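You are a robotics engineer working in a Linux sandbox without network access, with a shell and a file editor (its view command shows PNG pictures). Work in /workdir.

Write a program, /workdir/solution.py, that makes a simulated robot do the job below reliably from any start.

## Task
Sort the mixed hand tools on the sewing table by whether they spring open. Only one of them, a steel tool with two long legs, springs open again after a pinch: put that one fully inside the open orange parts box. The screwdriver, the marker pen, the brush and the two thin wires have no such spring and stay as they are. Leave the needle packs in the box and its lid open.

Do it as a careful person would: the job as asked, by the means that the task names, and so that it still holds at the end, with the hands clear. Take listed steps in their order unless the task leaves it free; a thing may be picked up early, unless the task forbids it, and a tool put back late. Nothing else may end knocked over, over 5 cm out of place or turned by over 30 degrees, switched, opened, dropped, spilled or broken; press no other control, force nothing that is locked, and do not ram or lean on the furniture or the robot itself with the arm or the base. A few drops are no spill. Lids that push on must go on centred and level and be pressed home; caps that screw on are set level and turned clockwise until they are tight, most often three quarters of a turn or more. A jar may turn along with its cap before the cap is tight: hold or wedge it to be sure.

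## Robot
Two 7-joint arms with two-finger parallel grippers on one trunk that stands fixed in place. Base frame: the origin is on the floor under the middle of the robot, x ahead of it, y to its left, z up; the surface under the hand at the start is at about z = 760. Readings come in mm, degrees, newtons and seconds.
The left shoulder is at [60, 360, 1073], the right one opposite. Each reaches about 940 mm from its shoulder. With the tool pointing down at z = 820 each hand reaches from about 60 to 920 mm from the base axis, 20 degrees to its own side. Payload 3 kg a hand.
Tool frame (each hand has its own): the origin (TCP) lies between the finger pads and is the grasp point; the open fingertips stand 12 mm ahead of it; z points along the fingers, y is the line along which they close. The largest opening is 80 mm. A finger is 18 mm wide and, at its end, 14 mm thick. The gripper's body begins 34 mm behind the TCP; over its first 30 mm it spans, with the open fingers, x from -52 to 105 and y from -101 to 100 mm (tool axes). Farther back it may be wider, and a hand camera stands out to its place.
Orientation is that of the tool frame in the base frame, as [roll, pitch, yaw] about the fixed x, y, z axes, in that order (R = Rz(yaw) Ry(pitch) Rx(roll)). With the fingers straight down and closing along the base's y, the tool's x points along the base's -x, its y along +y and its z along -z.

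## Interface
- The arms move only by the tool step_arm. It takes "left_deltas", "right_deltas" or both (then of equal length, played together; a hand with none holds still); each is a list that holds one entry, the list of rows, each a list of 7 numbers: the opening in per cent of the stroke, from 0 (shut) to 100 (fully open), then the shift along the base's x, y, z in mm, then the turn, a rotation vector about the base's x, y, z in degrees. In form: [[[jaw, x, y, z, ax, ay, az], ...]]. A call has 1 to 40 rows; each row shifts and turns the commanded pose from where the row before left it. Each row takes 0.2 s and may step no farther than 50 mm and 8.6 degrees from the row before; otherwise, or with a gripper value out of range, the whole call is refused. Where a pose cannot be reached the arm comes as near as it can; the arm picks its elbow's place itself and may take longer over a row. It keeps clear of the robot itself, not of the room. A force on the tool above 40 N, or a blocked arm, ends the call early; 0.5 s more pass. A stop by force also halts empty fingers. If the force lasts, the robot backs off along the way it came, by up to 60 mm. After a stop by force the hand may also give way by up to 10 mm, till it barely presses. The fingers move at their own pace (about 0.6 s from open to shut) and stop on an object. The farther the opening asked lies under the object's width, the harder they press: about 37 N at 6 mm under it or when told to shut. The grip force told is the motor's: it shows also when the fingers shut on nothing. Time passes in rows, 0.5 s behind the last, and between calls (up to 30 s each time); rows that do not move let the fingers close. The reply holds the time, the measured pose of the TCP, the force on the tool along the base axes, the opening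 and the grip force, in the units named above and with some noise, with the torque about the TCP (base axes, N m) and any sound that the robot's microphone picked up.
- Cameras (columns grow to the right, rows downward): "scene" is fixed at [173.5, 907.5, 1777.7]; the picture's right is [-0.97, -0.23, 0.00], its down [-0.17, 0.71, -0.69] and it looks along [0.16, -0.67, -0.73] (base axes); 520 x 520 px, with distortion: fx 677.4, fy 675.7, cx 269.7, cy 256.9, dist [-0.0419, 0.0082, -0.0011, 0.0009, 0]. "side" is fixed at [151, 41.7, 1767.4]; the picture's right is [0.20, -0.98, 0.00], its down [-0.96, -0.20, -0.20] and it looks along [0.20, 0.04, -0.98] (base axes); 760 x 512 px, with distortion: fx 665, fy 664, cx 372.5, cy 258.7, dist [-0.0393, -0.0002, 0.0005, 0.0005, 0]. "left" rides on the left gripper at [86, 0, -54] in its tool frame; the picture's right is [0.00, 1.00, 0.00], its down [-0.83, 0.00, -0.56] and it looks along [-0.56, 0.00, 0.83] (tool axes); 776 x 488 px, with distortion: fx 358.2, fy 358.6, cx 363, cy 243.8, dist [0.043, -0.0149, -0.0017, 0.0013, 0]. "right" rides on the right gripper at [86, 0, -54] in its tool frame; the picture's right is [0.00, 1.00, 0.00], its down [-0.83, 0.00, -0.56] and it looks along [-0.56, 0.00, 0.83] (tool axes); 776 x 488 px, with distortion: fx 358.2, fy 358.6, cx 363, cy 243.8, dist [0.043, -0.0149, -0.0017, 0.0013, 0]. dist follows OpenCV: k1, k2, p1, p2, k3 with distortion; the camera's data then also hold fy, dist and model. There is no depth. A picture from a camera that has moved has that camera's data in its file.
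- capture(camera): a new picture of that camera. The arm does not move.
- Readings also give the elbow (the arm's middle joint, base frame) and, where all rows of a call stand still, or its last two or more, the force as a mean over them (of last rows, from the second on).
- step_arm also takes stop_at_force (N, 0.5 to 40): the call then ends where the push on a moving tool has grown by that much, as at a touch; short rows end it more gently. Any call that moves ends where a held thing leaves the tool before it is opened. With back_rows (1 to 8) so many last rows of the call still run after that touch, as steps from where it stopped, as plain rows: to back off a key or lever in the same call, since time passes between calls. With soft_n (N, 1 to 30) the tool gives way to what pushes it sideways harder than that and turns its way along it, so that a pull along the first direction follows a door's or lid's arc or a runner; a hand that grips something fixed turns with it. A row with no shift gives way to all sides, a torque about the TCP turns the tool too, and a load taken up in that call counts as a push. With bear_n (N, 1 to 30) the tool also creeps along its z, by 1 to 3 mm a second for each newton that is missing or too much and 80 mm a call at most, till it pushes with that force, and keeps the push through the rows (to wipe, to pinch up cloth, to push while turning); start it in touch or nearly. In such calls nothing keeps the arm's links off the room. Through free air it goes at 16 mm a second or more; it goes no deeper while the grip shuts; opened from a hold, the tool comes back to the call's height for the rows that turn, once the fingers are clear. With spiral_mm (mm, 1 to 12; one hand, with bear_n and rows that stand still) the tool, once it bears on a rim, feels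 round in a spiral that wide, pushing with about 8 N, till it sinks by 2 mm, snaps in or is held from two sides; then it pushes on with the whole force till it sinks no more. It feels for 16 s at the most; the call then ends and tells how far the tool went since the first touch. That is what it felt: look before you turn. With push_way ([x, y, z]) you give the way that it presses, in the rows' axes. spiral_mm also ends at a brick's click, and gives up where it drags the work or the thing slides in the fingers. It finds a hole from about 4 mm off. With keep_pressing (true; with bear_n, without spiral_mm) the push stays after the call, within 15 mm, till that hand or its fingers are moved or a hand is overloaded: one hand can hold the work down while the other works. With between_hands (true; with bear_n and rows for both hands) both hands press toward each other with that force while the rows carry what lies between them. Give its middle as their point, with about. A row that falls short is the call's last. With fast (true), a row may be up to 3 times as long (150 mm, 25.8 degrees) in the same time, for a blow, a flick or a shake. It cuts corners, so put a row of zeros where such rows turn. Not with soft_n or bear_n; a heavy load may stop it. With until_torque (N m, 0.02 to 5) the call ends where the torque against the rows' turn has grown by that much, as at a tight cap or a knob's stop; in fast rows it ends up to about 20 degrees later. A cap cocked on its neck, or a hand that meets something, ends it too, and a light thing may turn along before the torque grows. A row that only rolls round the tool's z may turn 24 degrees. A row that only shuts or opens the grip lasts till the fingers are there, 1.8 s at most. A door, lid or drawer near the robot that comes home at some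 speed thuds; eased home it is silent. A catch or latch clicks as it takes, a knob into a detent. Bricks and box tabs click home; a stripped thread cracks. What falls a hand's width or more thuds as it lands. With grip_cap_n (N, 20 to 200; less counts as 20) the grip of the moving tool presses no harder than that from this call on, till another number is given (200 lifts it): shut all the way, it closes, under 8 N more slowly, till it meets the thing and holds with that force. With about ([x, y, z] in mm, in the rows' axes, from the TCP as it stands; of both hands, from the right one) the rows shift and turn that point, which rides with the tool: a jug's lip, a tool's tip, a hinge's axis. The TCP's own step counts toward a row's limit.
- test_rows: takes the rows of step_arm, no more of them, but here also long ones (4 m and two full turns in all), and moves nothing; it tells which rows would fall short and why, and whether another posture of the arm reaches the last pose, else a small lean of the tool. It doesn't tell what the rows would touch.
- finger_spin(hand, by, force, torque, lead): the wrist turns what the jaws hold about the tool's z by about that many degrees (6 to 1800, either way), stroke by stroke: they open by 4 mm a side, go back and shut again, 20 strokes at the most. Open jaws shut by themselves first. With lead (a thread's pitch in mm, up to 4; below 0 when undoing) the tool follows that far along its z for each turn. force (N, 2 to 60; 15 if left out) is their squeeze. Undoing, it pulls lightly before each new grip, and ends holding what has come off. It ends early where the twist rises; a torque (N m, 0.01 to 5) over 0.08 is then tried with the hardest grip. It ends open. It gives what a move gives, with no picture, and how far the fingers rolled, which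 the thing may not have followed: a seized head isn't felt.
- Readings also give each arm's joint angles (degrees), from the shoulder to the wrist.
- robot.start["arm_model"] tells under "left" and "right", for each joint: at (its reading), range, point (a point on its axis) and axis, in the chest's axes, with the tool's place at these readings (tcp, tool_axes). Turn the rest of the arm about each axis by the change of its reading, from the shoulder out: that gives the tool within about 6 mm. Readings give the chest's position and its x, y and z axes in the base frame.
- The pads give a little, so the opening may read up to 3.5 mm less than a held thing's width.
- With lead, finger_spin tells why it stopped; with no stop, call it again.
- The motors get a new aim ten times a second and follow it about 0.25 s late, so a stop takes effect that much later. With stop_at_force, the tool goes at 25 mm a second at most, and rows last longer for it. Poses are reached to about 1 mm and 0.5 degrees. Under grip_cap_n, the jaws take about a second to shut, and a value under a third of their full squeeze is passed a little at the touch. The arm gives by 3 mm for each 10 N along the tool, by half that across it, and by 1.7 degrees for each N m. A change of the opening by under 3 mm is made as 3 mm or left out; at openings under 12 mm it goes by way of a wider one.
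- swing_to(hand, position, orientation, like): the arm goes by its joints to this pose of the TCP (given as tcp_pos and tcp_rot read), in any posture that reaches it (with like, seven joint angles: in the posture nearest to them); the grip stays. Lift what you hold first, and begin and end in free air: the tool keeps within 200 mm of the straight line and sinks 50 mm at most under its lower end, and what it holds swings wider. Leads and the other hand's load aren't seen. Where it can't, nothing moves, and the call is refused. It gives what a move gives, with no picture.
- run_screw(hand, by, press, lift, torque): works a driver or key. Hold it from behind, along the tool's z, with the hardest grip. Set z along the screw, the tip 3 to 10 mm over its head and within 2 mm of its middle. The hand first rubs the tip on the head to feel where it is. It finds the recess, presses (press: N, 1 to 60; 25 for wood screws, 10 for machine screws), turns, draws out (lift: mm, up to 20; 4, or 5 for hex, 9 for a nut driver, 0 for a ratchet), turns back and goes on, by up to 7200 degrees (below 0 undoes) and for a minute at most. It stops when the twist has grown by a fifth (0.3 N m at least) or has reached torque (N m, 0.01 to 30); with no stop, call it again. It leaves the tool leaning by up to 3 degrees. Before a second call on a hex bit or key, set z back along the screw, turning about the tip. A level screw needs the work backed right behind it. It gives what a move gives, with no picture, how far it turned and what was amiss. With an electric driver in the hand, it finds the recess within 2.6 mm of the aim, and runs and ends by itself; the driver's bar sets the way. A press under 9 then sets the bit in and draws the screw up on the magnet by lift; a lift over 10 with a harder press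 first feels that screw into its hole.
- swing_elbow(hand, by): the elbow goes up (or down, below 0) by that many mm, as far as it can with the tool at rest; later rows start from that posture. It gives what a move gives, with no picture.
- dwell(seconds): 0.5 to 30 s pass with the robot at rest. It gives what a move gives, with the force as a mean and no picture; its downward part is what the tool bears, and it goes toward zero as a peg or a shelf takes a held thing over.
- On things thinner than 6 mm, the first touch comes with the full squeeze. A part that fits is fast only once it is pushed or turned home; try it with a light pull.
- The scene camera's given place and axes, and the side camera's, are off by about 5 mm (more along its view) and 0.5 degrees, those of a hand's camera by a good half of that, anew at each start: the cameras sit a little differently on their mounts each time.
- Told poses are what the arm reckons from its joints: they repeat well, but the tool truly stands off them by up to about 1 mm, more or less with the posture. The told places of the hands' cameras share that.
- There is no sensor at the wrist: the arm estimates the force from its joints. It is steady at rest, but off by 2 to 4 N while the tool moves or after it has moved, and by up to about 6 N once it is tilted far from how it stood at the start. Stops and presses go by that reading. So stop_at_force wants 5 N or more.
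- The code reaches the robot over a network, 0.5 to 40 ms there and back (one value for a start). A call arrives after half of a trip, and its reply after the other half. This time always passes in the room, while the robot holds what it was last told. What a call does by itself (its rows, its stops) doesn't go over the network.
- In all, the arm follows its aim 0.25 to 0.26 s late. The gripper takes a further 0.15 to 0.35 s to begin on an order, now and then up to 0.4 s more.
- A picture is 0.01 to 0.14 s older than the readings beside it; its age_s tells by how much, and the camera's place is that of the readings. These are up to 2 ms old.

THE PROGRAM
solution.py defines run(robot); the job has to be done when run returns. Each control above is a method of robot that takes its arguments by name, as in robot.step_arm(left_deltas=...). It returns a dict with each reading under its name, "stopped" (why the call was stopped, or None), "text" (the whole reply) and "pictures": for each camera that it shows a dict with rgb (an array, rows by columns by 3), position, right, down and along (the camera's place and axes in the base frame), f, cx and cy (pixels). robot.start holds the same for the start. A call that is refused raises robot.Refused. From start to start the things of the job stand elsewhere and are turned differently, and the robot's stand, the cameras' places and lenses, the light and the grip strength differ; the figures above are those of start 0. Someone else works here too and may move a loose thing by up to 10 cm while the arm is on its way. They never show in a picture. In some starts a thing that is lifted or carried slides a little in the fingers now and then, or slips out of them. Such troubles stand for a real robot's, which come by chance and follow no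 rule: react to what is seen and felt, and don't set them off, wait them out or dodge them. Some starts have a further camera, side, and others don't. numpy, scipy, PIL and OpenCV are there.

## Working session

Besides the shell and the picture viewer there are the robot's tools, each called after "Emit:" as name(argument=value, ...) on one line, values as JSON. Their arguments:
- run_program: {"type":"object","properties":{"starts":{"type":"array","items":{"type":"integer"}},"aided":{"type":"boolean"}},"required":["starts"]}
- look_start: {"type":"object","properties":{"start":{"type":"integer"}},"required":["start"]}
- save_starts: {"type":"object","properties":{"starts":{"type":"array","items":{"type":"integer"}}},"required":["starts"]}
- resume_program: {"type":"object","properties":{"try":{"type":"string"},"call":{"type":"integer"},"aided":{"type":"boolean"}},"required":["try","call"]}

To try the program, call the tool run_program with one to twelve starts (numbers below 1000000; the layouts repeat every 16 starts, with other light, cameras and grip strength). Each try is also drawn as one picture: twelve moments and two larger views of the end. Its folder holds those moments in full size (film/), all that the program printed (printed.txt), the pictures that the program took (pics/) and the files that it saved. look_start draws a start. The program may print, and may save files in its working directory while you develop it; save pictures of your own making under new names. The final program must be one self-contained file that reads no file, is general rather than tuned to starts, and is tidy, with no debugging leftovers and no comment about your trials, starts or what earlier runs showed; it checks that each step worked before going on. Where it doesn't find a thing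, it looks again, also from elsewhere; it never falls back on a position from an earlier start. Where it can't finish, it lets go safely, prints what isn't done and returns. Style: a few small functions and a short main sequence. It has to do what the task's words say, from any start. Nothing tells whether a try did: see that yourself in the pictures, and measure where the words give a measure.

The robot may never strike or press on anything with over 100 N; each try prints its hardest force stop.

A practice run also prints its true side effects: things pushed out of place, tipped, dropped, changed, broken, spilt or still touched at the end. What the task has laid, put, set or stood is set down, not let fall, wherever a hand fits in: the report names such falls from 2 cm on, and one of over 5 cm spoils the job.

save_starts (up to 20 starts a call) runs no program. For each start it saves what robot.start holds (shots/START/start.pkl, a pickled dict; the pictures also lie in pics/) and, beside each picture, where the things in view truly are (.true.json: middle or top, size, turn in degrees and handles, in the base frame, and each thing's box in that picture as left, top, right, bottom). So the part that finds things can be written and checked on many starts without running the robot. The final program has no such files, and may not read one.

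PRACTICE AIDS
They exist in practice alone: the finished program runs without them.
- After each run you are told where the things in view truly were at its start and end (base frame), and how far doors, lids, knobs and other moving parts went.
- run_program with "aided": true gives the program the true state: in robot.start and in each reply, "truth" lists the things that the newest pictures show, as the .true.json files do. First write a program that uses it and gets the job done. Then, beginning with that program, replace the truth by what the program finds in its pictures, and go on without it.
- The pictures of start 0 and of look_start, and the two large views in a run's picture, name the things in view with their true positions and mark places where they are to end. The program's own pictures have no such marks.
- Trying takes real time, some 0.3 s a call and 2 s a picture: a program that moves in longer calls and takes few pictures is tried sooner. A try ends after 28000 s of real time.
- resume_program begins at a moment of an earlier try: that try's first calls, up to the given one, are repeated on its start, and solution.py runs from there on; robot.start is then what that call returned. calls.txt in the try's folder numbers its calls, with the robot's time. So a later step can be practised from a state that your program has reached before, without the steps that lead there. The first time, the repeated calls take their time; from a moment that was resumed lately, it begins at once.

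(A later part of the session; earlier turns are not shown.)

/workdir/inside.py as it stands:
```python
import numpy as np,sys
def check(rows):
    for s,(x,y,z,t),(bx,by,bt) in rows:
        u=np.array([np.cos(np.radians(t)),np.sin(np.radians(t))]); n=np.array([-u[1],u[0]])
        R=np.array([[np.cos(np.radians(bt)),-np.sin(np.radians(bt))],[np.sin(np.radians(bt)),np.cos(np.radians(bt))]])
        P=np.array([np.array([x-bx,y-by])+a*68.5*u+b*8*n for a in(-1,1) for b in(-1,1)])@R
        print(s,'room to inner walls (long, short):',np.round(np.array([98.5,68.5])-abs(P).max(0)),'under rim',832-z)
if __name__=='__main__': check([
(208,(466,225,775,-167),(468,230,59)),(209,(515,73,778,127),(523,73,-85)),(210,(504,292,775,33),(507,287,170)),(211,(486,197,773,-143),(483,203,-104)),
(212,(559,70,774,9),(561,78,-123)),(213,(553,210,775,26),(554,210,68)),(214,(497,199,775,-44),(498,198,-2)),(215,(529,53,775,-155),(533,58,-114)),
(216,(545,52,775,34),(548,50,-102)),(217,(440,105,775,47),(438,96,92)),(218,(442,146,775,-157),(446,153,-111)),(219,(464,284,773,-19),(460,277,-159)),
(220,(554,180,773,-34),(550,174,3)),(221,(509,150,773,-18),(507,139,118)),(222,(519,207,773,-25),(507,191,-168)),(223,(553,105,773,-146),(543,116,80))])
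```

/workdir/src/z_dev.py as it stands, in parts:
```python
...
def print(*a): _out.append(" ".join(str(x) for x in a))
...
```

Emit:
run_program(starts=[304,307,310,312,313,314,315,316,317,318,319])

```text
start 304: the program ran to its end; ended at 79 s after 36 calls; force stops 0; side effects: none; picture: runs/022_start304/film.png
truly, at the start (base frame, mm): tweezers middle [409.0, -123.0, 764.0], turned -83.0 degrees; parts box middle [468.0, 230.0, 796.0], turned 59.0 degrees; parts box lid middle [379.0, 284.0, 901.0], turned to 115.0 degrees (shut 0.0, open 115.0); lamp head middle [802.0, -22.0, 1086.0], turned to 0.0 degrees (shut -50.0, open 50.0); lower looper tension knob middle [808.0, -195.0, 937.0], turned to 0.0 degrees (shut -120.0, open 120.0); machine thread middle [858.0, -285.0, 1065.0]; upper looper tension knob middle [808.0, -163.0, 937.0], turned to 0.0 degrees (shut -120.0, open 120.0); right needle tension knob middle [808.0, -131.0, 937.0], turned to 0.0 degrees (shut -120.0, open 120.0); left needle tension knob middle [808.0, -99.0, 937.0], turned to 0.0 degrees (shut -120.0, open 120.0); needle magnet middle [854.0, -265.0, 988.0], turned -70.0 degrees; machine thread middle [892.0, -257.0, 1065.0]; lamp neck middle [897.0, -132.0, 1052.0], turned to 0.0 degrees (shut -25.0, open 70.0); needle pack middle [491.0, 274.0, 767.0], turned 79.0 degrees; needle pack middle [468.0, 230.0, 767.0], turned 71.0 degrees; needle pack middle [445.0, 185.0, 767.0], turned 63.0 degrees; machine thread middle [930.0, -197.0, 1075.0]
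truly, at the end (base frame, mm): tweezers middle [467.0, 219.0, 773.0], turned -164.0 degrees; parts box middle [468.0, 230.0, 796.0], turned 59.0 degrees; parts box lid middle [379.0, 284.0, 901.0], turned to 115.0 degrees (shut 0.0, open 115.0); tweezers arm middle [469.0, 220.0, 779.0], turned to -0.0 degrees (shut 0.0, open 4.0); needle pack middle [468.0, 230.0, 767.0], turned 71.0 degrees; needle pack middle [491.0, 274.0, 767.0], turned 79.0 degrees; needle pack middle [445.0, 185.0, 767.0], turned 63.0 degrees; lamp head middle [802.0, -22.0, 1086.0], turned to 0.0 degrees (shut -50.0, open 50.0); collar middle [783.0, 81.0, 802.0], its own corners [[768.0, 107.0, 761.0], [751.0, 36.0, 771.0], [818.0, 34.0, 826.0], [838.0, 124.0, 763.0]], 67% lying open
truly, parts that move: parts box lid turns from 0 (shut) to 115 (open) degrees: 115 at the start, 115 to 115 on the way, 115 at the end; lamp head turns from -50 (shut) to 50 (open) degrees: 0 at the start, 0 to 0 on the way, 0 at the end; lower looper tension knob turns from -120 (shut) to 120 (open) degrees: 0 at the start, 0 to 0 on the way, 0 at the end; upper looper tension knob turns from -120 (shut) to 120 (open) degrees: 0 at the start, 0 to 0 on the way, 0 at the end; right needle tension knob turns from -120 (shut) to 120 (open) degrees: 0 at the start, 0 to 0 on the way, 0 at the end; left needle tension knob turns from -120 (shut) to 120 (open) degrees: 0 at the start, 0 to 0 on the way, 0 at the end; lamp neck turns from -25 (shut) to 70 (open) degrees: 0 at the start, 0 to 0 on the way, 0 at the end; foot pressure screw turns from -180 (shut) to 180 (open) degrees: 0 at the start, 0 to 0 on the way, 0 at the end
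Done: the tweezers lie in the box.

start 307: the program ran to its end; ended at 52 s after 24 calls; force stops 0; side effects: none; picture: runs/022_start307/film.png
truly, at the start (base frame, mm): tweezers middle [425.0, -23.0, 764.0], turned -171.0 degrees; parts box middle [483.0, 203.0, 796.0], turned -104.0 degrees; tweezers arm middle [426.0, -17.0, 764.0], turned to -0.0 degrees (shut 0.0, open 4.0); parts box lid middle [584.0, 177.0, 901.0], turned to 115.0 degrees (shut 0.0, open 115.0); marker pen middle [450.0, -200.0, 769.0], turned -90.0 degrees; needle pack middle [474.0, 154.0, 767.0], turned -84.0 degrees; threading wire middle [581.0, -202.0, 762.0], turned -90.0 degrees; needle pack middle [483.0, 203.0, 767.0], turned -92.0 degrees; needle pack middle [492.0, 252.0, 767.0], turned -100.0 degrees; lamp head middle [802.0, -72.0, 1086.0], turned to 0.0 degrees (shut -50.0, open 50.0); left needle tension knob middle [808.0, -149.0, 937.0], turned to 0.0 degrees (shut -120.0, open 120.0); lint brush middle [580.0, -317.0, 763.0], turned -20.0 degrees; right needle tension knob middle [808.0, -181.0, 937.0], turned to 0.0 degrees (shut -120.0, open 120.0); elastic roll middle [688.0, -226.0, 766.0], turned -90.0 degrees; upper looper tension knob middle [808.0, -213.0, 937.0], turned to 0.0 degrees (shut -120.0, open 120.0)
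truly, at the end (base frame, mm): tweezers middle [481.0, 199.0, 775.0], turned -145.0 degrees; parts box middle [483.0, 203.0, 796.0], turned -104.0 degrees; parts box lid middle [584.0, 177.0, 901.0], turned to 115.0 degrees (shut 0.0, open 115.0); tweezers arm middle [480.0, 205.0, 775.0], turned to -0.0 degrees (shut 0.0, open 4.0); needle pack middle [483.0, 203.0, 767.0], turned -92.0 degrees; needle pack middle [492.0, 252.0, 767.0], turned -100.0 degrees; needle pack middle [474.0, 154.0, 767.0], turned -84.0 degrees; lamp head middle [802.0, -72.0, 1086.0], turned to 0.0 degrees (shut -50.0, open 50.0); collar middle [783.0, 31.0, 802.0], its own corners [[768.0, 57.0, 761.0], [751.0, -14.0, 771.0], [818.0, -16.0, 826.0], [838.0, 74.0, 763.0]], 67% lying open; cross screwdriver middle [530.0, -450.0, 775.0], turned -90.0 degrees; shirt front piece middle [815.0, 230.0, 763.0], its own corners [[691.0, 349.0, 763.0], [725.0, 117.0, 763.0], [981.0, 167.0, 761.0], [877.0, 322.0, 765.0]], 100% lying open
truly, parts that move: tweezers arm turns from 0 (shut) to 4 (open) degrees: -0 at the start, -0 to 4.4 on the way, -0 at the end; parts box lid turns from 0 (shut) to 115 (open) degrees: 115 at the start, 115 to 115 on the way, 115 at the end; lamp head turns from -50 (shut) to 50 (open) degrees: 0 at the start, 0 to 0 on the way, 0 at the end; left needle tension knob turns from -120 (shut) to 120 (open) degrees: 0 at the start, 0 to 0 on the way, 0 at the end; right needle tension knob turns from -120 (shut) to 120 (open) degrees: 0 at the start, 0 to 0 on the way, 0 at the end; upper looper tension knob turns from -120 (shut) to 120 (open) degrees: 0 at the start, 0 to 0 on the way, 0 at the end; lower looper tension knob turns from -120 (shut) to 120 (open)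 degrees: 0 at the start, 0 to 0 on the way, 0 at the end; foot pressure screw turns from -180 (shut) to 180 (open) degrees: 0 at the start, 0 to 0 on the way, 0 at the end
Done: the tweezers lie in the box.

start 310: the program ran to its end; ended at 46 s after 24 calls; force stops 0; side effects: none; picture: runs/022_start310/film.png
truly, at the start (base frame, mm): tweezers middle [572.0, 17.0, 764.0], turned -28.0 degrees; parts box middle [498.0, 198.0, 796.0], turned -2.0 degrees; parts box lid middle [502.0, 302.0, 901.0], turned to 115.0 degrees (shut 0.0, open 115.0); upper looper tension knob middle [808.0, -163.0, 937.0], turned to 0.0 degrees (shut -120.0, open 120.0); right needle tension knob middle [808.0, -131.0, 937.0], turned to 0.0 degrees (shut -120.0, open 120.0); lower looper tension knob middle [808.0, -195.0, 937.0], turned to 0.0 degrees (shut -120.0, open 120.0); lamp head middle [802.0, -22.0, 1086.0], turned to 0.0 degrees (shut -50.0, open 50.0); left needle tension knob middle [808.0, -99.0, 937.0], turned to 0.0 degrees (shut -120.0, open 120.0); threading wire middle [581.0, -152.0, 762.0], turned -90.0 degrees; marker pen middle [450.0, -150.0, 769.0], turned -90.0 degrees; lint brush middle [580.0, -267.0, 763.0], turned -20.0 degrees; elastic roll middle [688.0, -176.0, 766.0], turned -90.0 degrees; tweezers arm middle [567.0, 13.0, 764.0], turned to -0.0 degrees (shut 0.0, open 4.0); looper cover middle [817.0, -134.0, 845.0], turned to -0.0 degrees (shut 0.0, open 80.0); taped pin magnet middle [758.0, -155.0, 768.0], turned -96.0 degrees; minus key middle [830.0, -230.0, 840.0], slid to -0.0 (shut 0.0, open 2.0)
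truly, at the end (base frame, mm): tweezers middle [496.0, 195.0, 775.0], turned -44.0 degrees; parts box middle [498.0, 198.0, 796.0], turned -2.0 degrees; parts box lid middle [502.0, 302.0, 901.0], turned to 115.0 degrees (shut 0.0, open 115.0); tweezers arm middle [490.0, 192.0, 775.0], turned to -0.0 degrees (shut 0.0, open 4.0); needle pack middle [498.0, 198.0, 767.0], turned 10.0 degrees; needle pack middle [548.0, 199.0, 767.0], turned 18.0 degrees; needle pack middle [448.0, 197.0, 767.0], turned 2.0 degrees; lamp head middle [802.0, -22.0, 1086.0], turned to 0.0 degrees (shut -50.0, open 50.0); collar middle [783.0, 81.0, 802.0], its own corners [[768.0, 107.0, 761.0], [751.0, 36.0, 771.0], [818.0, 34.0, 826.0], [838.0, 124.0, 763.0]], 67% lying open; needle bar middle [841.0, -16.0, 876.0], slid to 0.0 (shut 0.0, open 20.0); left needle tension knob middle [808.0, -99.0, 937.0], turned to 0.0 degrees (shut -120.0, open 120.0); shirt front piece middle [815.0, 280.0, 763.0], its own corners [[691.0, 399.0, 763.0], [725.0, 167.0, 763.0], [981.0, 217.0, 761.0], [877.0, 372.0, 765.0]], 100% lying open; foot pressure screw middle [908.0, -10.0, 1006.0], turned to 0.0 degrees (shut -180.0, open 180.0)
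truly, parts that move: parts box lid turns from 0 (shut) to 115 (open) degrees: 115 at the start, 115 to 115 on the way, 115 at the end; upper looper tension knob turns from -120 (shut) to 120 (open) degrees: 0 at the start, 0 to 0 on the way, 0 at the end; right needle tension knob turns from -120 (shut) to 120 (open) degrees: 0 at the start, 0 to 0 on the way, 0 at the end; lower looper tension knob turns from -120 (shut) to 120 (open) degrees: 0 at the start, 0 to 0 on the way, 0 at the end; lamp head turns from -50 (shut) to 50 (open) degrees: 0 at the start, 0 to 0 on the way, 0 at the end; left needle tension knob turns from -120 (shut) to 120 (open) degrees: 0 at the start, 0 to 0 on the way, 0 at the end; tweezers arm turns from 0 (shut) to 4 (open) degrees: -0 at the start, -0 to 4.4 on the way, -0 at the end; looper cover turns from 0 (shut) to 80 (open) degrees: -0 at the start, -0 to -0 on the way, -0 at the end
Done: the tweezers lie in the box.

start 312: the program ran to its end; ended at 93 s after 37 calls; force stops 0; side effects: none; picture: runs/022_start312/film.png
truly, at the start (base frame, mm): tweezers middle [465.0, -199.0, 764.0], turned -82.0 degrees; parts box middle [548.0, 50.0, 796.0], turned -102.0 degrees; parts box lid middle [650.0, 28.0, 901.0], turned to 115.0 degrees (shut 0.0, open 115.0); marker pen middle [500.0, -250.0, 769.0], turned -90.0 degrees; tweezers arm middle [459.0, -197.0, 764.0], turned to -0.0 degrees (shut 0.0, open 4.0); threading wire middle [631.0, -252.0, 762.0], turned -90.0 degrees; needle pack middle [555.0, 99.0, 767.0], turned -98.0 degrees; needle pack middle [548.0, 50.0, 767.0], turned -90.0 degrees; lint brush middle [630.0, -367.0, 763.0], turned -20.0 degrees; needle pack middle [541.0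, 0.0, 767.0], turned -82.0 degrees; right needle tension knob middle [858.0, -231.0, 937.0], turned to 0.0 degrees (shut -120.0, open 120.0); upper looper tension knob middle [858.0, -263.0, 937.0], turned to 0.0 degrees (shut -120.0, open 120.0); left needle tension knob middle [858.0, -199.0, 937.0], turned to 0.0 degrees (shut -120.0, open 120.0); lower looper tension knob middle [858.0, -295.0, 937.0], turned to 0.0 degrees (shut -120.0, open 120.0); elastic roll middle [738.0, -276.0, 766.0], turned -90.0 degrees; cross screwdriver middle [580.0, -500.0, 775.0], turned -90.0 degrees
truly, at the end (base frame, mm): tweezers middle [530.0, 54.0, 778.0], turned -140.0 degrees; parts box middle [548.0, 50.0, 796.0], turned -102.0 degrees; parts box lid middle [650.0, 28.0, 901.0], turned to 115.0 degrees (shut 0.0, open 115.0); tweezers arm middle [531.0, 56.0, 772.0], turned to -0.0 degrees (shut 0.0, open 4.0); needle pack middle [548.0, 50.0, 767.0], turned -90.0 degrees; needle pack middle [541.0, 0.0, 767.0], turned -82.0 degrees; needle pack middle [555.0, 101.0, 767.0], turned -98.0 degrees; collar middle [833.0, -19.0, 802.0], its own corners [[818.0, 7.0, 761.0], [801.0, -64.0, 771.0], [868.0, -66.0, 826.0], [888.0, 24.0, 763.0]], 67% lying open; left needle tension knob middle [858.0, -199.0, 937.0], turned to 0.0 degrees (shut -120.0, open 120.0); needle bar middle [891.0, -116.0, 876.0], slid to 0.0 (shut 0.0, open 20.0); right needle tension knob middle [858.0, -231.0, 937.0], turned to 0.0 degrees (shut -120.0, open 120.0); marker pen middle [500.0, -250.0, 769.0], turned -90.0 degrees; threading wire middle [631.0, -252.0, 762.0], turned -90.0 degrees; cross screwdriver middle [580.0, -500.0, 775.0], turned -90.0 degrees; upper looper tension knob middle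 [858.0, -263.0, 937.0], turned to 0.0 degrees (shut -120.0, open 120.0); shirt front piece middle [865.0, 180.0, 763.0], its own corners [[741.0, 299.0, 763.0], [775.0, 67.0, 763.0], [1031.0, 117.0, 761.0], [927.0, 272.0, 765.0]], 100% lying open
truly, parts that move: parts box lid turns from 0 (shut) to 115 (open) degrees: 115 at the start, 115 to 115 on the way, 115 at the end; tweezers arm turns from 0 (shut) to 4 (open) degrees: -0 at the start, -0 to 4.4 on the way, -0 at the end; right needle tension knob turns from -120 (shut) to 120 (open) degrees: 0 at the start, 0 to 0 on the way, 0 at the end; upper looper tension knob turns from -120 (shut) to 120 (open) degrees: 0 at the start, 0 to 0 on the way, 0 at the end; left needle tension knob turns from -120 (shut) to 120 (open) degrees: 0 at the start, 0 to 0 on the way, 0 at the end; lower looper tension knob turns from -120 (shut) to 120 (open) degrees: 0 at the start, 0 to 0 on the way, 0 at the end; needle bar slides from 0 (shut) to 20 (open) mm: 0 at the start, 0 to 0 on the way, 0 at the end
Done: the tweezers lie in the box.

start 313: the program ran to its end; ended at 50 s after 24 calls; force stops 0; side effects: none; picture: runs/022_start313/film.png
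truly, at the start (base frame, mm): tweezers middle [589.0, -157.0, 764.0], turned 176.0 degrees; parts box middle [438.0, 96.0, 796.0], turned 92.0 degrees; parts box lid middle [334.0, 93.0, 901.0], turned to 115.0 degrees (shut 0.0, open 115.0); machine thread middle [858.0, -335.0, 1065.0]; lower looper tension knob middle [808.0, -245.0, 937.0], turned to 0.0 degrees (shut -120.0, open 120.0); needle magnet middle [854.0, -315.0, 988.0], turned -70.0 degrees; upper looper tension knob middle [808.0, -213.0, 937.0], turned to 0.0 degrees (shut -120.0, open 120.0); right needle tension knob middle [808.0, -181.0, 937.0], turned to 0.0 degrees (shut -120.0, open 120.0); machine thread middle [892.0, -307.0, 1065.0]; lamp head middle [802.0, -72.0, 1086.0], turned to 0.0 degrees (shut -50.0, open 50.0); needle pack middle [433.0, 146.0, 767.0], turned 112.0 degrees; lint brush middle [580.0, -317.0, 763.0], turned -20.0 degrees; left needle tension knob middle [808.0, -149.0, 937.0], turned to 0.0 degrees (shut -120.0, open 120.0); needle pack middle [438.0, 96.0, 767.0], turned 104.0 degrees; cross screwdriver middle [530.0, -450.0, 775.0], turned -90.0 degrees; needle pack middle [443.0, 46.0, 767.0], turned 96.0 degrees
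truly, at the end (base frame, mm): tweezers middle [436.0, 97.0, 775.0], turned -136.0 degrees; parts box middle [438.0, 96.0, 796.0], turned 92.0 degrees; parts box lid middle [334.0, 93.0, 901.0], turned to 115.0 degrees (shut 0.0, open 115.0); tweezers arm middle [434.0, 103.0, 775.0], turned to -0.0 degrees (shut 0.0, open 4.0); needle pack middle [438.0, 96.0, 767.0], turned 104.0 degrees; needle pack middle [433.0, 146.0, 767.0], turned 112.0 degrees; needle pack middle [443.0, 46.0, 767.0], turned 96.0 degrees; lamp head middle [802.0, -72.0, 1086.0], turned to 0.0 degrees (shut -50.0, open 50.0); collar middle [783.0, 31.0, 802.0], its own corners [[768.0, 57.0, 761.0], [751.0, -14.0, 771.0], [818.0, -16.0, 826.0], [838.0, 75.0, 763.0]], 67% lying open; marker pen middle [450.0, -200.0, 769.0], turned -90.0 degrees; cross screwdriver middle [530.0, -450.0, 775.0], turned -90.0 degrees; left needle tension knob middle [808.0, -149.0, 937.0], turned to 0.0 degrees (shut -120.0, open 120.0)
truly, parts that move: parts box lid turns from 0 (shut) to 115 (open) degrees: 115 at the start, 115 to 115 on the way, 115 at the end; lower looper tension knob turns from -120 (shut) to 120 (open) degrees: 0 at the start, 0 to 0 on the way, 0 at the end; upper looper tension knob turns from -120 (shut) to 120 (open) degrees: 0 at the start, 0 to 0 on the way, 0 at the end; right needle tension knob turns from -120 (shut) to 120 (open) degrees: 0 at the start, 0 to 0 on the way, 0 at the end; lamp head turns from -50 (shut) to 50 (open) degrees: 0 at the start, 0 to 0 on the way, 0 at the end; left needle tension knob turns from -120 (shut) to 120 (open) degrees: 0 at the start, 0 to 0 on the way, 0 at the end; lamp neck turns from -25 (shut) to 70 (open) degrees: 0 at the start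, 0 to 0 on the way, 0 at the end; tweezers arm turns from 0 (shut) to 4 (open) degrees: -0 at the start, -0 to 4.3 on the way, -0 at the end
Done: the tweezers lie in the box.

start 314: the program ran to its end; ended at 82 s after 36 calls; force stops 0; side effects: none; picture: runs/022_start314/film.png
truly, at the start (base frame, mm): tweezers middle [409.0, -80.0, 764.0], turned -86.0 degrees; parts box middle [446.0, 153.0, 796.0], turned -111.0 degrees; lower looper tension knob middle [808.0, -245.0, 937.0], turned to 0.0 degrees (shut -120.0, open 120.0); upper looper tension knob middle [808.0, -213.0, 937.0], turned to 0.0 degrees (shut -120.0, open 120.0); right needle tension knob middle [808.0, -181.0, 937.0], turned to 0.0 degrees (shut -120.0, open 120.0); lamp head middle [802.0, -72.0, 1086.0], turned to 0.0 degrees (shut -50.0, open 50.0); left needle tension knob middle [808.0, -149.0, 937.0], turned to 0.0 degrees (shut -120.0, open 120.0); machine thread middle [858.0, -335.0, 1065.0]; needle magnet middle [854.0, -315.0, 988.0], turned -70.0 degrees; parts box lid middle [543.0, 115.0, 901.0], turned to 115.0 degrees (shut 0.0, open 115.0); lamp neck middle [897.0, -182.0, 1052.0], turned to 0.0 degrees (shut -25.0, open 70.0); machine thread middle [892.0, -307.0, 1065.0]; looper cover middle [817.0, -184.0, 845.0], turned to -0.0 degrees (shut 0.0, open 80.0); machine thread middle [930.0, -247.0, 1075.0]; lamp button middle [917.0, -303.0, 1009.0], slid to -0.0 (shut 0.0, open 2.0); elastic roll middle [688.0, -226.0, 766.0], turned -90.0 degrees
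truly, at the end (base frame, mm): tweezers middle [452.0, 153.0, 775.0], turned -155.0 degrees; parts box middle [446.0, 153.0, 796.0], turned -111.0 degrees; parts box lid middle [543.0, 115.0, 901.0], turned to 115.0 degrees (shut 0.0, open 115.0); tweezers arm middle [452.0, 160.0, 775.0], turned to -0.0 degrees (shut 0.0, open 4.0); needle pack middle [446.0, 153.0, 767.0], turned -99.0 degrees; needle pack middle [461.0, 201.0, 767.0], turned -107.0 degrees; needle pack middle [431.0, 105.0, 767.0], turned -91.0 degrees; lamp head middle [802.0, -72.0, 1086.0], turned to 0.0 degrees (shut -50.0, open 50.0); collar middle [783.0, 31.0, 802.0], its own corners [[768.0, 57.0, 761.0], [751.0, -14.0, 771.0], [818.0, -16.0, 826.0], [838.0, 74.0, 763.0]], 67% lying open; cross screwdriver middle [530.0, -450.0, 775.0], turned -90.0 degrees
truly, parts that move: lower looper tension knob turns from -120 (shut) to 120 (open) degrees: 0 at the start, 0 to 0 on the way, 0 at the end; upper looper tension knob turns from -120 (shut) to 120 (open) degrees: 0 at the start, 0 to 0 on the way, 0 at the end; right needle tension knob turns from -120 (shut) to 120 (open) degrees: 0 at the start, 0 to 0 on the way, 0 at the end; lamp head turns from -50 (shut) to 50 (open) degrees: 0 at the start, 0 to 0 on the way, 0 at the end; left needle tension knob turns from -120 (shut) to 120 (open) degrees: 0 at the start, 0 to 0 on the way, 0 at the end; parts box lid turns from 0 (shut) to 115 (open) degrees: 115 at the start, 115 to 115 on the way, 115 at the end; lamp neck turns from -25 (shut) to 70 (open) degrees: 0 at the start, 0 to 0 on the way, 0 at the end; looper cover turns from 0 (shut) to 80 (open) degrees: -0 at the start, -0 to -0 on the way, -0 at the end
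Done: the tweezers lie in the box.

start 315: the program ran to its end; ended at 84 s after 37 calls; force stops 0; side effects: none; picture: runs/022_start315/film.png
truly, at the start (base frame, mm): tweezers middle [416.0, -7.0, 764.0], turned 139.0 degrees; parts box middle [460.0, 277.0, 796.0], turned -159.0 degrees; lamp head middle [802.0, -22.0, 1086.0], turned to 0.0 degrees (shut -50.0, open 50.0); parts box lid middle [497.0, 179.0, 901.0], turned to 115.0 degrees (shut 0.0, open 115.0); left needle tension knob middle [808.0, -99.0, 937.0], turned to 0.0 degrees (shut -120.0, open 120.0); right needle tension knob middle [808.0, -131.0, 937.0], turned to 0.0 degrees (shut -120.0, open 120.0); upper looper tension knob middle [808.0, -163.0, 937.0], turned to 0.0 degrees (shut -120.0, open 120.0); lower looper tension knob middle [808.0, -195.0, 937.0], turned to 0.0 degrees (shut -120.0, open 120.0); threading wire middle [581.0, -152.0, 762.0], turned -90.0 degrees; needle pack middle [505.0, 298.0, 767.0], turned -155.0 degrees; marker pen middle [450.0, -150.0, 769.0], turned -90.0 degrees; needle pack middle [460.0, 277.0, 767.0], turned -147.0 degrees; elastic roll middle [688.0, -176.0, 766.0], turned -90.0 degrees; lamp neck middle [897.0, -132.0, 1052.0], turned to 0.0 degrees (shut -25.0, open 70.0); looper cover middle [817.0, -133.0, 845.0], turned to -0.0 degrees (shut 0.0, open 80.0); needle pack middle [415.0, 256.0, 767.0], turned -139.0 degrees
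truly, at the end (base frame, mm): tweezers middle [451.0, 275.0, 775.0], turned 160.0 degrees; parts box middle [460.0, 277.0, 796.0], turned -160.0 degrees; parts box lid middle [497.0, 179.0, 901.0], turned to 115.0 degrees (shut 0.0, open 115.0); tweezers arm middle [455.0, 280.0, 775.0], turned to -0.0 degrees (shut 0.0, open 4.0); needle pack middle [460.0, 277.0, 767.0], turned -148.0 degrees; needle pack middle [505.0, 298.0, 767.0], turned -155.0 degrees; needle pack middle [415.0, 256.0, 767.0], turned -139.0 degrees; lamp head middle [802.0, -22.0, 1086.0], turned to 0.0 degrees (shut -50.0, open 50.0)
truly, parts that move: lamp head turns from -50 (shut) to 50 (open) degrees: 0 at the start, 0 to 0 on the way, 0 at the end; parts box lid turns from 0 (shut) to 115 (open) degrees: 115 at the start, 115 to 115 on the way, 115 at the end; left needle tension knob turns from -120 (shut) to 120 (open) degrees: 0 at the start, 0 to 0 on the way, 0 at the end; right needle tension knob turns from -120 (shut) to 120 (open) degrees: 0 at the start, 0 to 0 on the way, 0 at the end; upper looper tension knob turns from -120 (shut) to 120 (open) degrees: 0 at the start, 0 to 0 on the way, 0 at the end; lower looper tension knob turns from -120 (shut) to 120 (open) degrees: 0 at the start, 0 to 0 on the way, 0 at the end; lamp neck turns from -25 (shut) to 70 (open) degrees: 0 at the start, 0 to 0 on the way, 0 at the end; looper cover turns from 0 (shut) to 80 (open) degrees: -0 at the start, -0 to -0 on the way, -0 at the end
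Done: the tweezers lie in the box.

start 316: the program ran to its end; ended at 48 s after 24 calls; force stops 0; side effects: none; picture: runs/022_start316/film.png
truly, at the start (base frame, mm): tweezers middle [628.0, -51.0, 764.0], turned -93.0 degrees; parts box middle [550.0, 174.0, 796.0], turned 3.0 degrees; parts box lid middle [545.0, 278.0, 901.0], turned to 115.0 degrees (shut 0.0, open 115.0); lower looper tension knob middle [808.0, -195.0, 937.0], turned to 0.0 degrees (shut -120.0, open 120.0); upper looper tension knob middle [808.0, -163.0, 937.0], turned to 0.0 degrees (shut -120.0, open 120.0); machine thread middle [858.0, -285.0, 1065.0]; right needle tension knob middle [808.0, -131.0, 937.0], turned to 0.0 degrees (shut -120.0, open 120.0); needle magnet middle [854.0, -265.0, 988.0], turned -70.0 degrees; left needle tension knob middle [808.0, -99.0, 937.0], turned to 0.0 degrees (shut -120.0, open 120.0); lamp head middle [802.0, -22.0, 1086.0], turned to 0.0 degrees (shut -50.0, open 50.0); needle pack middle [500.0, 168.0, 767.0], turned 7.0 degrees; needle pack middle [550.0, 174.0, 767.0], turned 15.0 degrees; machine thread middle [892.0, -257.0, 1065.0]; lint brush middle [580.0, -267.0, 763.0], turned -20.0 degrees; needle pack middle [600.0, 180.0, 767.0], turned 23.0 degrees; threading wire middle [581.0, -152.0, 762.0], turned -90.0 degrees
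truly, at the end (base frame, mm): tweezers middle [558.0, 179.0, 773.0], turned -31.0 degrees; parts box middle [550.0, 174.0, 796.0], turned 3.0 degrees; parts box lid middle [545.0, 278.0, 901.0], turned to 115.0 degrees (shut 0.0, open 115.0); lamp head middle [802.0, -22.0, 1086.0], turned to 0.0 degrees (shut -50.0, open 50.0); tweezers arm middle [556.0, 181.0, 779.0], turned to -0.0 degrees (shut 0.0, open 4.0); needle pack middle [550.0, 174.0, 767.0], turned 15.0 degrees; needle pack middle [600.0, 180.0, 767.0], turned 23.0 degrees; needle pack middle [500.0, 168.0, 767.0], turned 7.0 degrees; collar middle [783.0, 81.0, 802.0], its own corners [[768.0, 107.0, 761.0], [751.0, 36.0, 771.0], [818.0, 34.0, 826.0], [838.0, 124.0, 763.0]], 67% lying open; needle bar middle [841.0, -16.0, 876.0], slid to 0.0 (shut 0.0, open 20.0); left needle tension knob middle [808.0, -99.0, 937.0], turned to 0.0 degrees (shut -120.0, open 120.0); foot pressure screw middle [908.0, -10.0, 1006.0], turned to 0.0 degrees (shut -180.0, open 180.0); shirt front piece middle [815.0, 280.0, 763.0], its own corners [[691.0, 399.0, 763.0], [725.0, 167.0, 763.0], [981.0, 217.0, 761.0], [877.0, 372.0, 765.0]], 100% lying open; right needle tension knob middle [808.0, -131.0, 937.0], turned to 0.0 degrees (shut -120.0, open 120.0); upper looper tension knob middle [808.0, -163.0, 937.0], turned to 0.0 degrees (shut -120.0, open 120.0); presser foot middle [899.0, -16.0, 847.0], slid to -0.0 (shut 0.0, open 8.0)
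truly, parts that move: parts box lid turns from 0 (shut) to 115 (open) degrees: 115 at the start, 115 to 115 on the way, 115 at the end; lower looper tension knob turns from -120 (shut) to 120 (open) degrees: 0 at the start, 0 to 0 on the way, 0 at the end; upper looper tension knob turns from -120 (shut) to 120 (open) degrees: 0 at the start, 0 to 0 on the way, 0 at the end; right needle tension knob turns from -120 (shut) to 120 (open) degrees: 0 at the start, 0 to 0 on the way, 0 at the end; left needle tension knob turns from -120 (shut) to 120 (open) degrees: 0 at the start, 0 to 0 on the way, 0 at the end; lamp head turns from -50 (shut) to 50 (open) degrees: 0 at the start, 0 to 0 on the way, 0 at the end; lamp neck turns from -25 (shut) to 70 (open) degrees: 0 at the start, 0 to 0 on the way, 0 at the end; tweezers arm turns from 0 (shut) to 4 (open) degrees: -0 at the start, -0 to 4.4 on the way, -0 at the end
Done: the tweezers lie in the box.

start 317: the program ran to its end; ended at 45 s after 24 calls; force stops 0; side effects: none; picture: runs/022_start317/film.png
truly, at the start (base frame, mm): tweezers middle [574.0, -117.0, 764.0], turned -176.0 degrees; parts box middle [507.0, 139.0, 796.0], turned 118.0 degrees; lamp head middle [802.0, -122.0, 1086.0], turned to 0.0 degrees (shut -50.0, open 50.0); parts box lid middle [415.0, 90.0, 901.0], turned to 115.0 degrees (shut 0.0, open 115.0); left needle tension knob middle [808.0, -199.0, 937.0], turned to 0.0 degrees (shut -120.0, open 120.0); right needle tension knob middle [808.0, -231.0, 937.0], turned to 0.0 degrees (shut -120.0, open 120.0); upper looper tension knob middle [808.0, -263.0, 937.0], turned to 0.0 degrees (shut -120.0, open 120.0); lower looper tension knob middle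 [808.0, -295.0, 937.0], turned to 0.0 degrees (shut -120.0, open 120.0); lamp neck middle [897.0, -232.0, 1052.0], turned to 0.0 degrees (shut -25.0, open 70.0); needle pack middle [481.0, 181.0, 767.0], turned 138.0 degrees; needle pack middle [507.0, 139.0, 767.0], turned 130.0 degrees; needle pack middle [533.0, 97.0, 767.0], turned 122.0 degrees; machine thread middle [858.0, -385.0, 1065.0]; tweezers arm middle [576.0, -111.0, 764.0], turned to -0.0 degrees (shut 0.0, open 4.0); threading wire middle [581.0, -252.0, 762.0], turned -90.0 degrees; marker pen middle [450.0, -250.0, 769.0], turned -90.0 degrees
truly, at the end (base frame, mm): tweezers middle [499.0, 139.0, 775.0], turned 166.0 degrees; parts box middle [507.0, 139.0, 796.0], turned 118.0 degrees; parts box lid middle [415.0, 90.0, 901.0], turned to 115.0 degrees (shut 0.0, open 115.0); tweezers arm middle [502.0, 144.0, 775.0], turned to -0.0 degrees (shut 0.0, open 4.0); needle pack middle [507.0, 139.0, 767.0], turned 130.0 degrees; needle pack middle [533.0, 97.0, 767.0], turned 122.0 degrees; needle pack middle [481.0, 181.0, 767.0], turned 138.0 degrees; lamp head middle [802.0, -122.0, 1086.0], turned to 0.0 degrees (shut -50.0, open 50.0); collar middle [783.0, -19.0, 802.0], its own corners [[768.0, 7.0, 761.0], [751.0, -64.0, 771.0], [818.0, -66.0, 826.0], [838.0, 25.0, 763.0]], 67% lying open; cross screwdriver middle [530.0, -500.0, 775.0], turned -90.0 degrees; shirt front piece middle [815.0, 180.0, 763.0], its own corners [[691.0, 299.0, 763.0], [725.0, 68.0, 763.0], [981.0, 118.0, 761.0], [877.0, 272.0, 765.0]], 100% lying open
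truly, parts that move: lamp head turns from -50 (shut) to 50 (open) degrees: 0 at the start, 0 to 0 on the way, 0 at the end; parts box lid turns from 0 (shut) to 115 (open) degrees: 115 at the start, 115 to 115 on the way, 115 at the end; left needle tension knob turns from -120 (shut) to 120 (open) degrees: 0 at the start, 0 to 0 on the way, 0 at the end; right needle tension knob turns from -120 (shut) to 120 (open) degrees: 0 at the start, 0 to 0 on the way, 0 at the end; upper looper tension knob turns from -120 (shut) to 120 (open) degrees: 0 at the start, 0 to 0 on the way, 0 at the end; lower looper tension knob turns from -120 (shut) to 120 (open) degrees: 0 at the start, 0 to 0 on the way, 0 at the end; lamp neck turns from -25 (shut) to 70 (open) degrees: 0 at the start, 0 to 0 on the way, 0 at the end; tweezers arm turns from 0 (shut) to 4 (open) degrees: -0 at the start, -0 to 4.3 on the way, -0 at the end
Done: the tweezers lie in the box.

start 318: the program ran to its end; ended at 54 s after 24 calls; force stops 0; side effects: none; picture: runs/022_start318/film.png
truly, at the start (base frame, mm): tweezers middle [622.0, -101.0, 764.0], turned -23.0 degrees; parts box middle [507.0, 191.0, 796.0], turned -168.0 degrees; lamp head middle [802.0, -122.0, 1086.0], turned to 0.0 degrees (shut -50.0, open 50.0); parts box lid middle [528.0, 89.0, 901.0], turned to 115.0 degrees (shut 0.0, open 115.0); left needle tension knob middle [808.0, -199.0, 937.0], turned to 0.0 degrees (shut -120.0, open 120.0); right needle tension knob middle [808.0, -231.0, 937.0], turned to 0.0 degrees (shut -120.0, open 120.0); upper looper tension knob middle [808.0, -263.0, 937.0], turned to 0.0 degrees (shut -120.0, open 120.0); lower looper tension knob middle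 [808.0, -295.0, 937.0], turned to 0.0 degrees (shut -120.0, open 120.0); lamp neck middle [897.0, -232.0, 1052.0], turned to 0.0 degrees (shut -25.0, open 70.0); machine thread middle [858.0, -385.0, 1065.0]; needle magnet middle [854.0, -365.0, 988.0], turned -70.0 degrees; needle pack middle [555.0, 204.0, 767.0], turned -164.0 degrees; needle pack middle [507.0, 191.0, 767.0], turned -156.0 degrees; threading wire middle [581.0, -252.0, 762.0], turned -90.0 degrees; machine thread middle [892.0, -357.0, 1065.0]; marker pen middle [450.0, -250.0, 769.0], turned -90.0 degrees
truly, at the end (base frame, mm): tweezers middle [510.0, 203.0, 773.0], turned -26.0 degrees; parts box middle [507.0, 191.0, 796.0], turned -168.0 degrees; parts box lid middle [528.0, 89.0, 901.0], turned to 115.0 degrees (shut 0.0, open 115.0); tweezers arm middle [508.0, 205.0, 779.0], turned to -0.0 degrees (shut 0.0, open 4.0); needle pack middle [507.0, 191.0, 767.0], turned -156.0 degrees; needle pack middle [555.0, 204.0, 767.0], turned -164.0 degrees; needle pack middle [459.0, 177.0, 767.0], turned -148.0 degrees; lamp head middle [802.0, -122.0, 1086.0], turned to 0.0 degrees (shut -50.0, open 50.0); cross screwdriver middle [530.0, -500.0, 775.0], turned -90.0 degrees; shirt front piece middle [815.0, 180.0, 763.0], its own corners [[691.0, 299.0, 763.0], [725.0, 67.0, 763.0], [981.0, 117.0, 761.0], [877.0, 272.0, 765.0]], 100% lying open; collar middle [783.0, -19.0, 802.0], its own corners [[768.0, 7.0, 761.0], [751.0, -64.0, 771.0], [818.0, -66.0, 826.0], [838.0, 24.0, 763.0]], 67% lying open
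truly, parts that move: lamp head turns from -50 (shut) to 50 (open) degrees: 0 at the start, 0 to 0 on the way, 0 at the end; parts box lid turns from 0 (shut) to 115 (open) degrees: 115 at the start, 115 to 115 on the way, 115 at the end; left needle tension knob turns from -120 (shut) to 120 (open) degrees: 0 at the start, 0 to 0 on the way, 0 at the end; right needle tension knob turns from -120 (shut) to 120 (open) degrees: 0 at the start, 0 to 0 on the way, 0 at the end; upper looper tension knob turns from -120 (shut) to 120 (open) degrees: 0 at the start, 0 to 0 on the way, 0 at the end; lower looper tension knob turns from -120 (shut) to 120 (open) degrees: 0 at the start, 0 to 0 on the way, 0 at the end; lamp neck turns from -25 (shut) to 70 (open) degrees: 0 at the start, 0 to 0 on the way, 0 at the end; foot pressure screw turns from -180 (shut) to 180 (open) degrees: 0 at the start, 0 to 0 on the way, 0 at the end
Done: the tweezers lie in the box.

start 319: the program ran to its end; ended at 54 s after 24 calls; force stops 0; side effects: none; picture: runs/022_start319/film.png
truly, at the start (base frame, mm): tweezers middle [627.0, -137.0, 764.0], turned -159.0 degrees; parts box middle [543.0, 116.0, 796.0], turned 80.0 degrees; parts box lid middle [440.0, 134.0, 901.0], turned to 115.0 degrees (shut 0.0, open 115.0); lower looper tension knob middle [858.0, -295.0, 937.0], turned to 0.0 degrees (shut -120.0, open 120.0); threading wire middle [631.0, -252.0, 762.0], turned -90.0 degrees; upper looper tension knob middle [858.0, -263.0, 937.0], turned to 0.0 degrees (shut -120.0, open 120.0); lint brush middle [630.0, -367.0, 763.0], turned -20.0 degrees; marker pen middle [500.0, -250.0, 769.0], turned -90.0 degrees; right needle tension knob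 middle [858.0, -231.0, 937.0], turned to 0.0 degrees (shut -120.0, open 120.0); needle pack middle [548.0, 166.0, 767.0], turned 100.0 degrees; left needle tension knob middle [858.0, -199.0, 937.0], turned to 0.0 degrees (shut -120.0, open 120.0); needle pack middle [543.0, 116.0, 767.0], turned 92.0 degrees; elastic roll middle [738.0, -276.0, 766.0], turned -90.0 degrees; lamp head middle [852.0, -122.0, 1086.0], turned to 0.0 degrees (shut -50.0, open 50.0); cross screwdriver middle [580.0, -500.0, 775.0], turned -90.0 degrees; needle pack middle [538.0, 66.0, 767.0], turned 84.0 degrees
truly, at the end (base frame, mm): tweezers middle [543.0, 116.0, 775.0], turned 40.0 degrees; parts box middle [543.0, 116.0, 796.0], turned 80.0 degrees; parts box lid middle [440.0, 134.0, 901.0], turned to 115.0 degrees (shut 0.0, open 115.0); tweezers arm middle [545.0, 110.0, 775.0], turned to -0.0 degrees (shut 0.0, open 4.0); needle pack middle [543.0, 116.0, 767.0], turned 92.0 degrees; needle pack middle [548.0, 166.0, 767.0], turned 100.0 degrees; needle pack middle [538.0, 66.0, 767.0], turned 84.0 degrees; lamp head middle [852.0, -122.0, 1086.0], turned to 0.0 degrees (shut -50.0, open 50.0); collar middle [833.0, -19.0, 802.0], its own corners [[818.0, 7.0, 761.0], [801.0, -64.0, 771.0], [868.0, -66.0, 826.0], [888.0, 24.0, 763.0]], 67% lying open; shirt front piece middle [865.0, 180.0, 763.0], its own corners [[741.0, 299.0, 763.0], [775.0, 67.0, 763.0], [1031.0, 117.0, 761.0], [927.0, 272.0, 765.0]], 100% lying open; cross screwdriver middle [580.0, -500.0, 775.0], turned -90.0 degrees; needle bar middle [891.0, -116.0, 876.0], slid to 0.0 (shut 0.0, open 20.0); left needle tension knob middle [858.0, -199.0, 937.0], turned to 0.0 degrees (shut -120.0, open 120.0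)
truly, parts that move: parts box lid turns from 0 (shut) to 115 (open) degrees: 115 at the start, 115 to 115 on the way, 115 at the end; lower looper tension knob turns from -120 (shut) to 120 (open) degrees: 0 at the start, 0 to 0 on the way, 0 at the end; upper looper tension knob turns from -120 (shut) to 120 (open) degrees: 0 at the start, 0 to 0 on the way, 0 at the end; right needle tension knob turns from -120 (shut) to 120 (open) degrees: 0 at the start, 0 to 0 on the way, 0 at the end; left needle tension knob turns from -120 (shut) to 120 (open) degrees: 0 at the start, 0 to 0 on the way, 0 at the end; lamp head turns from -50 (shut) to 50 (open) degrees: 0 at the start, 0 to 0 on the way, 0 at the end; tweezers arm turns from 0 (shut) to 4 (open) degrees: -0 at the start, -0 to 4.4 on the way, -0 at the end; looper cover turns from 0 (shut) to 80 (open) degrees: -0 at the start, -0 to -0 on the way, -0 at the end
Done: the tweezers lie in the box.
```

```bash
cd /workdir && python - <<'E'
import glob,re
from inside import check
check([(228,(559,81,775,13),(561,78,-123)),(244,(563,75,778,7),(561,78,-123)),(260,(561,90,773,13),(561,78,-123)),(276,(558,80,775,12),(561,78,-123)),
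(231,(531,63,773,-154),(533,58,-114)),(247,(522,68,774,-76),(533,58,-114)),(226,(514,285,774,-137),(507,287,170)),(242,(497,286,774,45),(507,287,170)),
(225,(476,78,766,97),(524,67,-84)),(229,(555,213,775,27),(554,210,68)),(304,(467,219,773,-164),(468,230,59)),(307,(481,199,775,-145),(483,203,-104)),
(310,(496,195,775,-44),(498,198,-2)),(312,(530,54,778,-140),(548,50,-102)),(313,(436,97,775,-136),(438,96,92)),(314,(452,153,775,-155),(446,153,-111)),
(315,(451,275,775,160),(460,277,-160)),(316,(558,179,773,-31),(550,174,3)),(317,(499,139,775,166),(507,139,118)),(318,(510,203,773,-26),(507,191,-168)),(319,(543,116,775,40),(543,116,80))])
for d in sorted(glob.glob('runs/018_*')+glob.glob('runs/022_*')):
    L=[l.split() for l in open(d+'/calls.txt')]; t=0; s=[]
    for n,T,_,k in L:
        s.append('C' if k=='capture' else f"{float(T)-t:.1f}"); t=float(T)
    s=' '.join(s)
    print(d[-3:],' | '.join(m.group(1).strip() for m in re.finditer(r'(?<!C) C [\d.]+ C ((?:[\d.]+ )+)',s)))
E
cmp solution.py final_v2.py && echo final in place
```

```text
228 room to inner walls (long, short): [42. 12.] under rim 57
244 room to inner walls (long, short): [47.  8.] under rim 54
260 room to inner walls (long, short): [34.  9.] under rim 59
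276 room to inner walls (long, short): [44. 11.] under rim 57
231 room to inner walls (long, short): [37. 14.] under rim 59
247 room to inner walls (long, short): [35.  6.] under rim 58
226 room to inner walls (long, short): [44.  8.] under rim 58
242 room to inner walls (long, short): [43.  5.] under rim 58
225 room to inner walls (long, short): [14. 13.] under rim 66
229 room to inner walls (long, short): [38. 17.] under rim 57
304 room to inner walls (long, short): [33. 11.] under rim 59
307 room to inner walls (long, short): [37. 17.] under rim 57
310 room to inner walls (long, short): [40. 14.] under rim 57
312 room to inner walls (long, short): [39.  2.] under rim 54
313 room to inner walls (long, short): [46. 10.] under rim 57
314 room to inner walls (long, short): [42. 10.] under rim 57
315 room to inner walls (long, short): [32. 17.] under rim 57
316 room to inner walls (long, short): [29. 19.] under rim 59
317 room to inner walls (long, short): [43.  5.] under rim 57
318 room to inner walls (long, short): [34.  9.] under rim 59
319 room to inner walls (long, short): [41. 18.] under rim 57
225 1.3 2.4 0.9 1.5 1.4 7.9
226 1.2 2.5 4.1 3.1 1.9 4.9 3.1 | 1.2 2.5 4.1 2.5 1.7 5.4 2.7 | 1.2 2.5 0.9 1.5 1.3 4.8 1.9 4.7 3.1 | 1.3 2.5 0.9 1.7 1.2 1.5 2.3 1.9 4.3 3.1 | 1.2 2.4 1.0 1.5 1.3 4.4 1.7 4.7 3.1 | 1.2 2.4 0.9 1.5 1.3 7.9
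228 1.3 2.4 2.7 2.5 1.8 5.1 3.1 | 1.3 2.3 0.9 1.7 1.4 5.0
229 2.3 1.5 7.2 3.1 | 1.3 2.5 0.9 1.8 1.3 8.0
231 2.3 0.9 2.1 4.1 3.1 | 1.2 2.5 4.2 2.5 2.1 4.8 2.7 | 1.2 2.7 4.2 2.6 1.7 4.3 2.8 | 1.2 2.7 4.2 2.5 1.7 2.8 3.5 | 1.2 2.5 1.0 1.9 1.3 6.2
242 1.2 2.5 4.1 3.2 1.9 5.1 3.0 | 1.2 2.6 4.2 2.5 1.7 4.3 2.9 | 1.2 2.3 0.9 1.8 1.3 10.6 2.3
244 2.4 1.7 4.7 2.9 | 1.2 2.6 4.1 2.2 0.7 1.7 4.5 2.9 | 1.3 2.9 4.1 2.7 1.7 3.7 2.7 | 1.2 2.5 0.9 1.5 1.3 6.3
247 2.4 0.8 1.7 4.1 3.0 | 1.2 2.3 3.9 2.6 1.9 4.9 2.9 | 1.3 2.9 4.1 2.6 1.7 4.3 2.9 | 1.2 2.4 0.9 1.7 1.3 9.6
260 1.3 2.5 2.7 2.6 1.9 4.7 3.1 | 1.2 2.4 0.9 1.5 1.4 5.1
276 1.2 2.6 2.7 2.5 1.8 4.7 3.7 | 1.2 2.4 2.8 2.3 1.7 2.7 3.1 | 1.3 2.3 0.9 1.6 1.3 5.0
304 2.2 1.9 4.1 2.9 | 1.2 2.4 0.9 1.5 1.3 6.5
307 1.2 2.5 0.9 1.5 1.4 5.0
310 1.3 2.3 1.0 1.7 1.5 4.5
312 2.2 2.0 4.1 2.9 | 1.2 2.4 0.9 1.6 1.3 10.7 3.4
313 1.3 2.5 0.9 1.5 1.4 6.0
314 2.2 1.7 3.8 3.1 | 1.2 2.5 1.0 1.7 1.4 6.5
315 2.2 1.7 2.1 3.1 | 1.2 2.3 0.9 1.5 1.4 8.4
316 1.2 2.4 0.9 1.5 1.3 5.4
317 1.2 2.4 1.0 1.5 1.3 4.7
318 1.2 2.3 0.9 1.7 1.4 7.1
319 1.3 2.5 1.0 1.5 1.3 10.4
final in place
```

View /workdir/runs/018_start226/film.png

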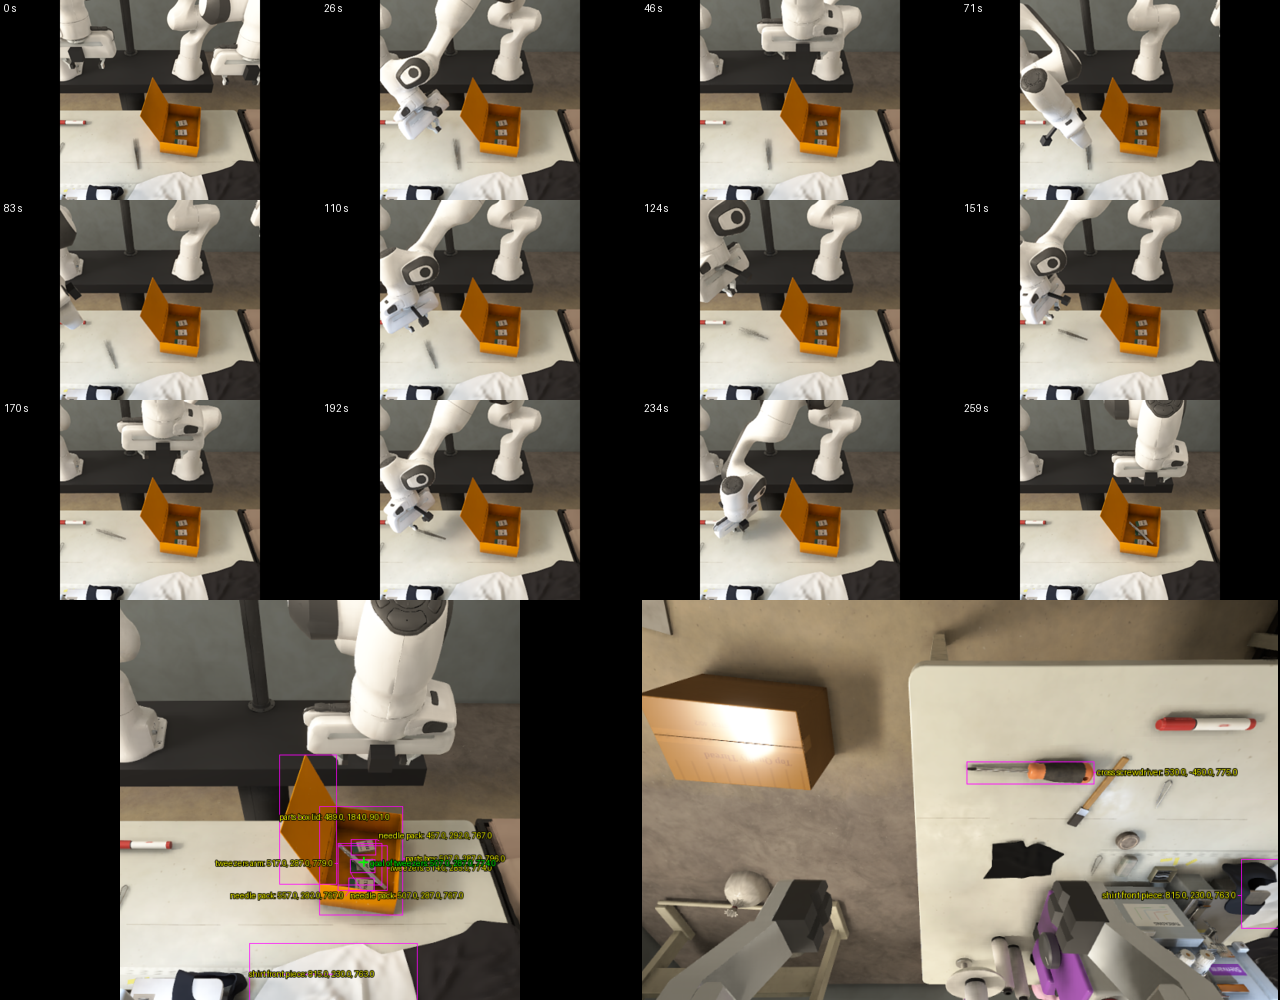

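```bash
cd /workdir && N=$(ls runs/018_start226/pics | grep png | sed 's/.png//' | tail -n +13 | tr '\n' ' '); echo $N; python - $N <<'E'
import sys,cv2,numpy as np
ims=[]
for n in sys.argv[1:]:
    im=cv2.resize(cv2.imread(f"runs/018_start226/pics/{n}.png"),(388,244),interpolation=cv2.INTER_AREA); cv2.putText(im,n,(5,20),0,0.6,(0,0,255),2); ims.append(im)
while len(ims)%4: ims.append(ims[0]*0)
cv2.imwrite('v/a.png',np.vstack([np.hstack(ims[i:i+4]) for i in range(0,len(ims),4)]))
E
```

```text
043_left 044_right 050_left 052_left 065_left 066_right 072_left 074_left 087_left 088_right 093_left 096_left 107_left 108_right 113_left 115_left 123_left 131_left
```

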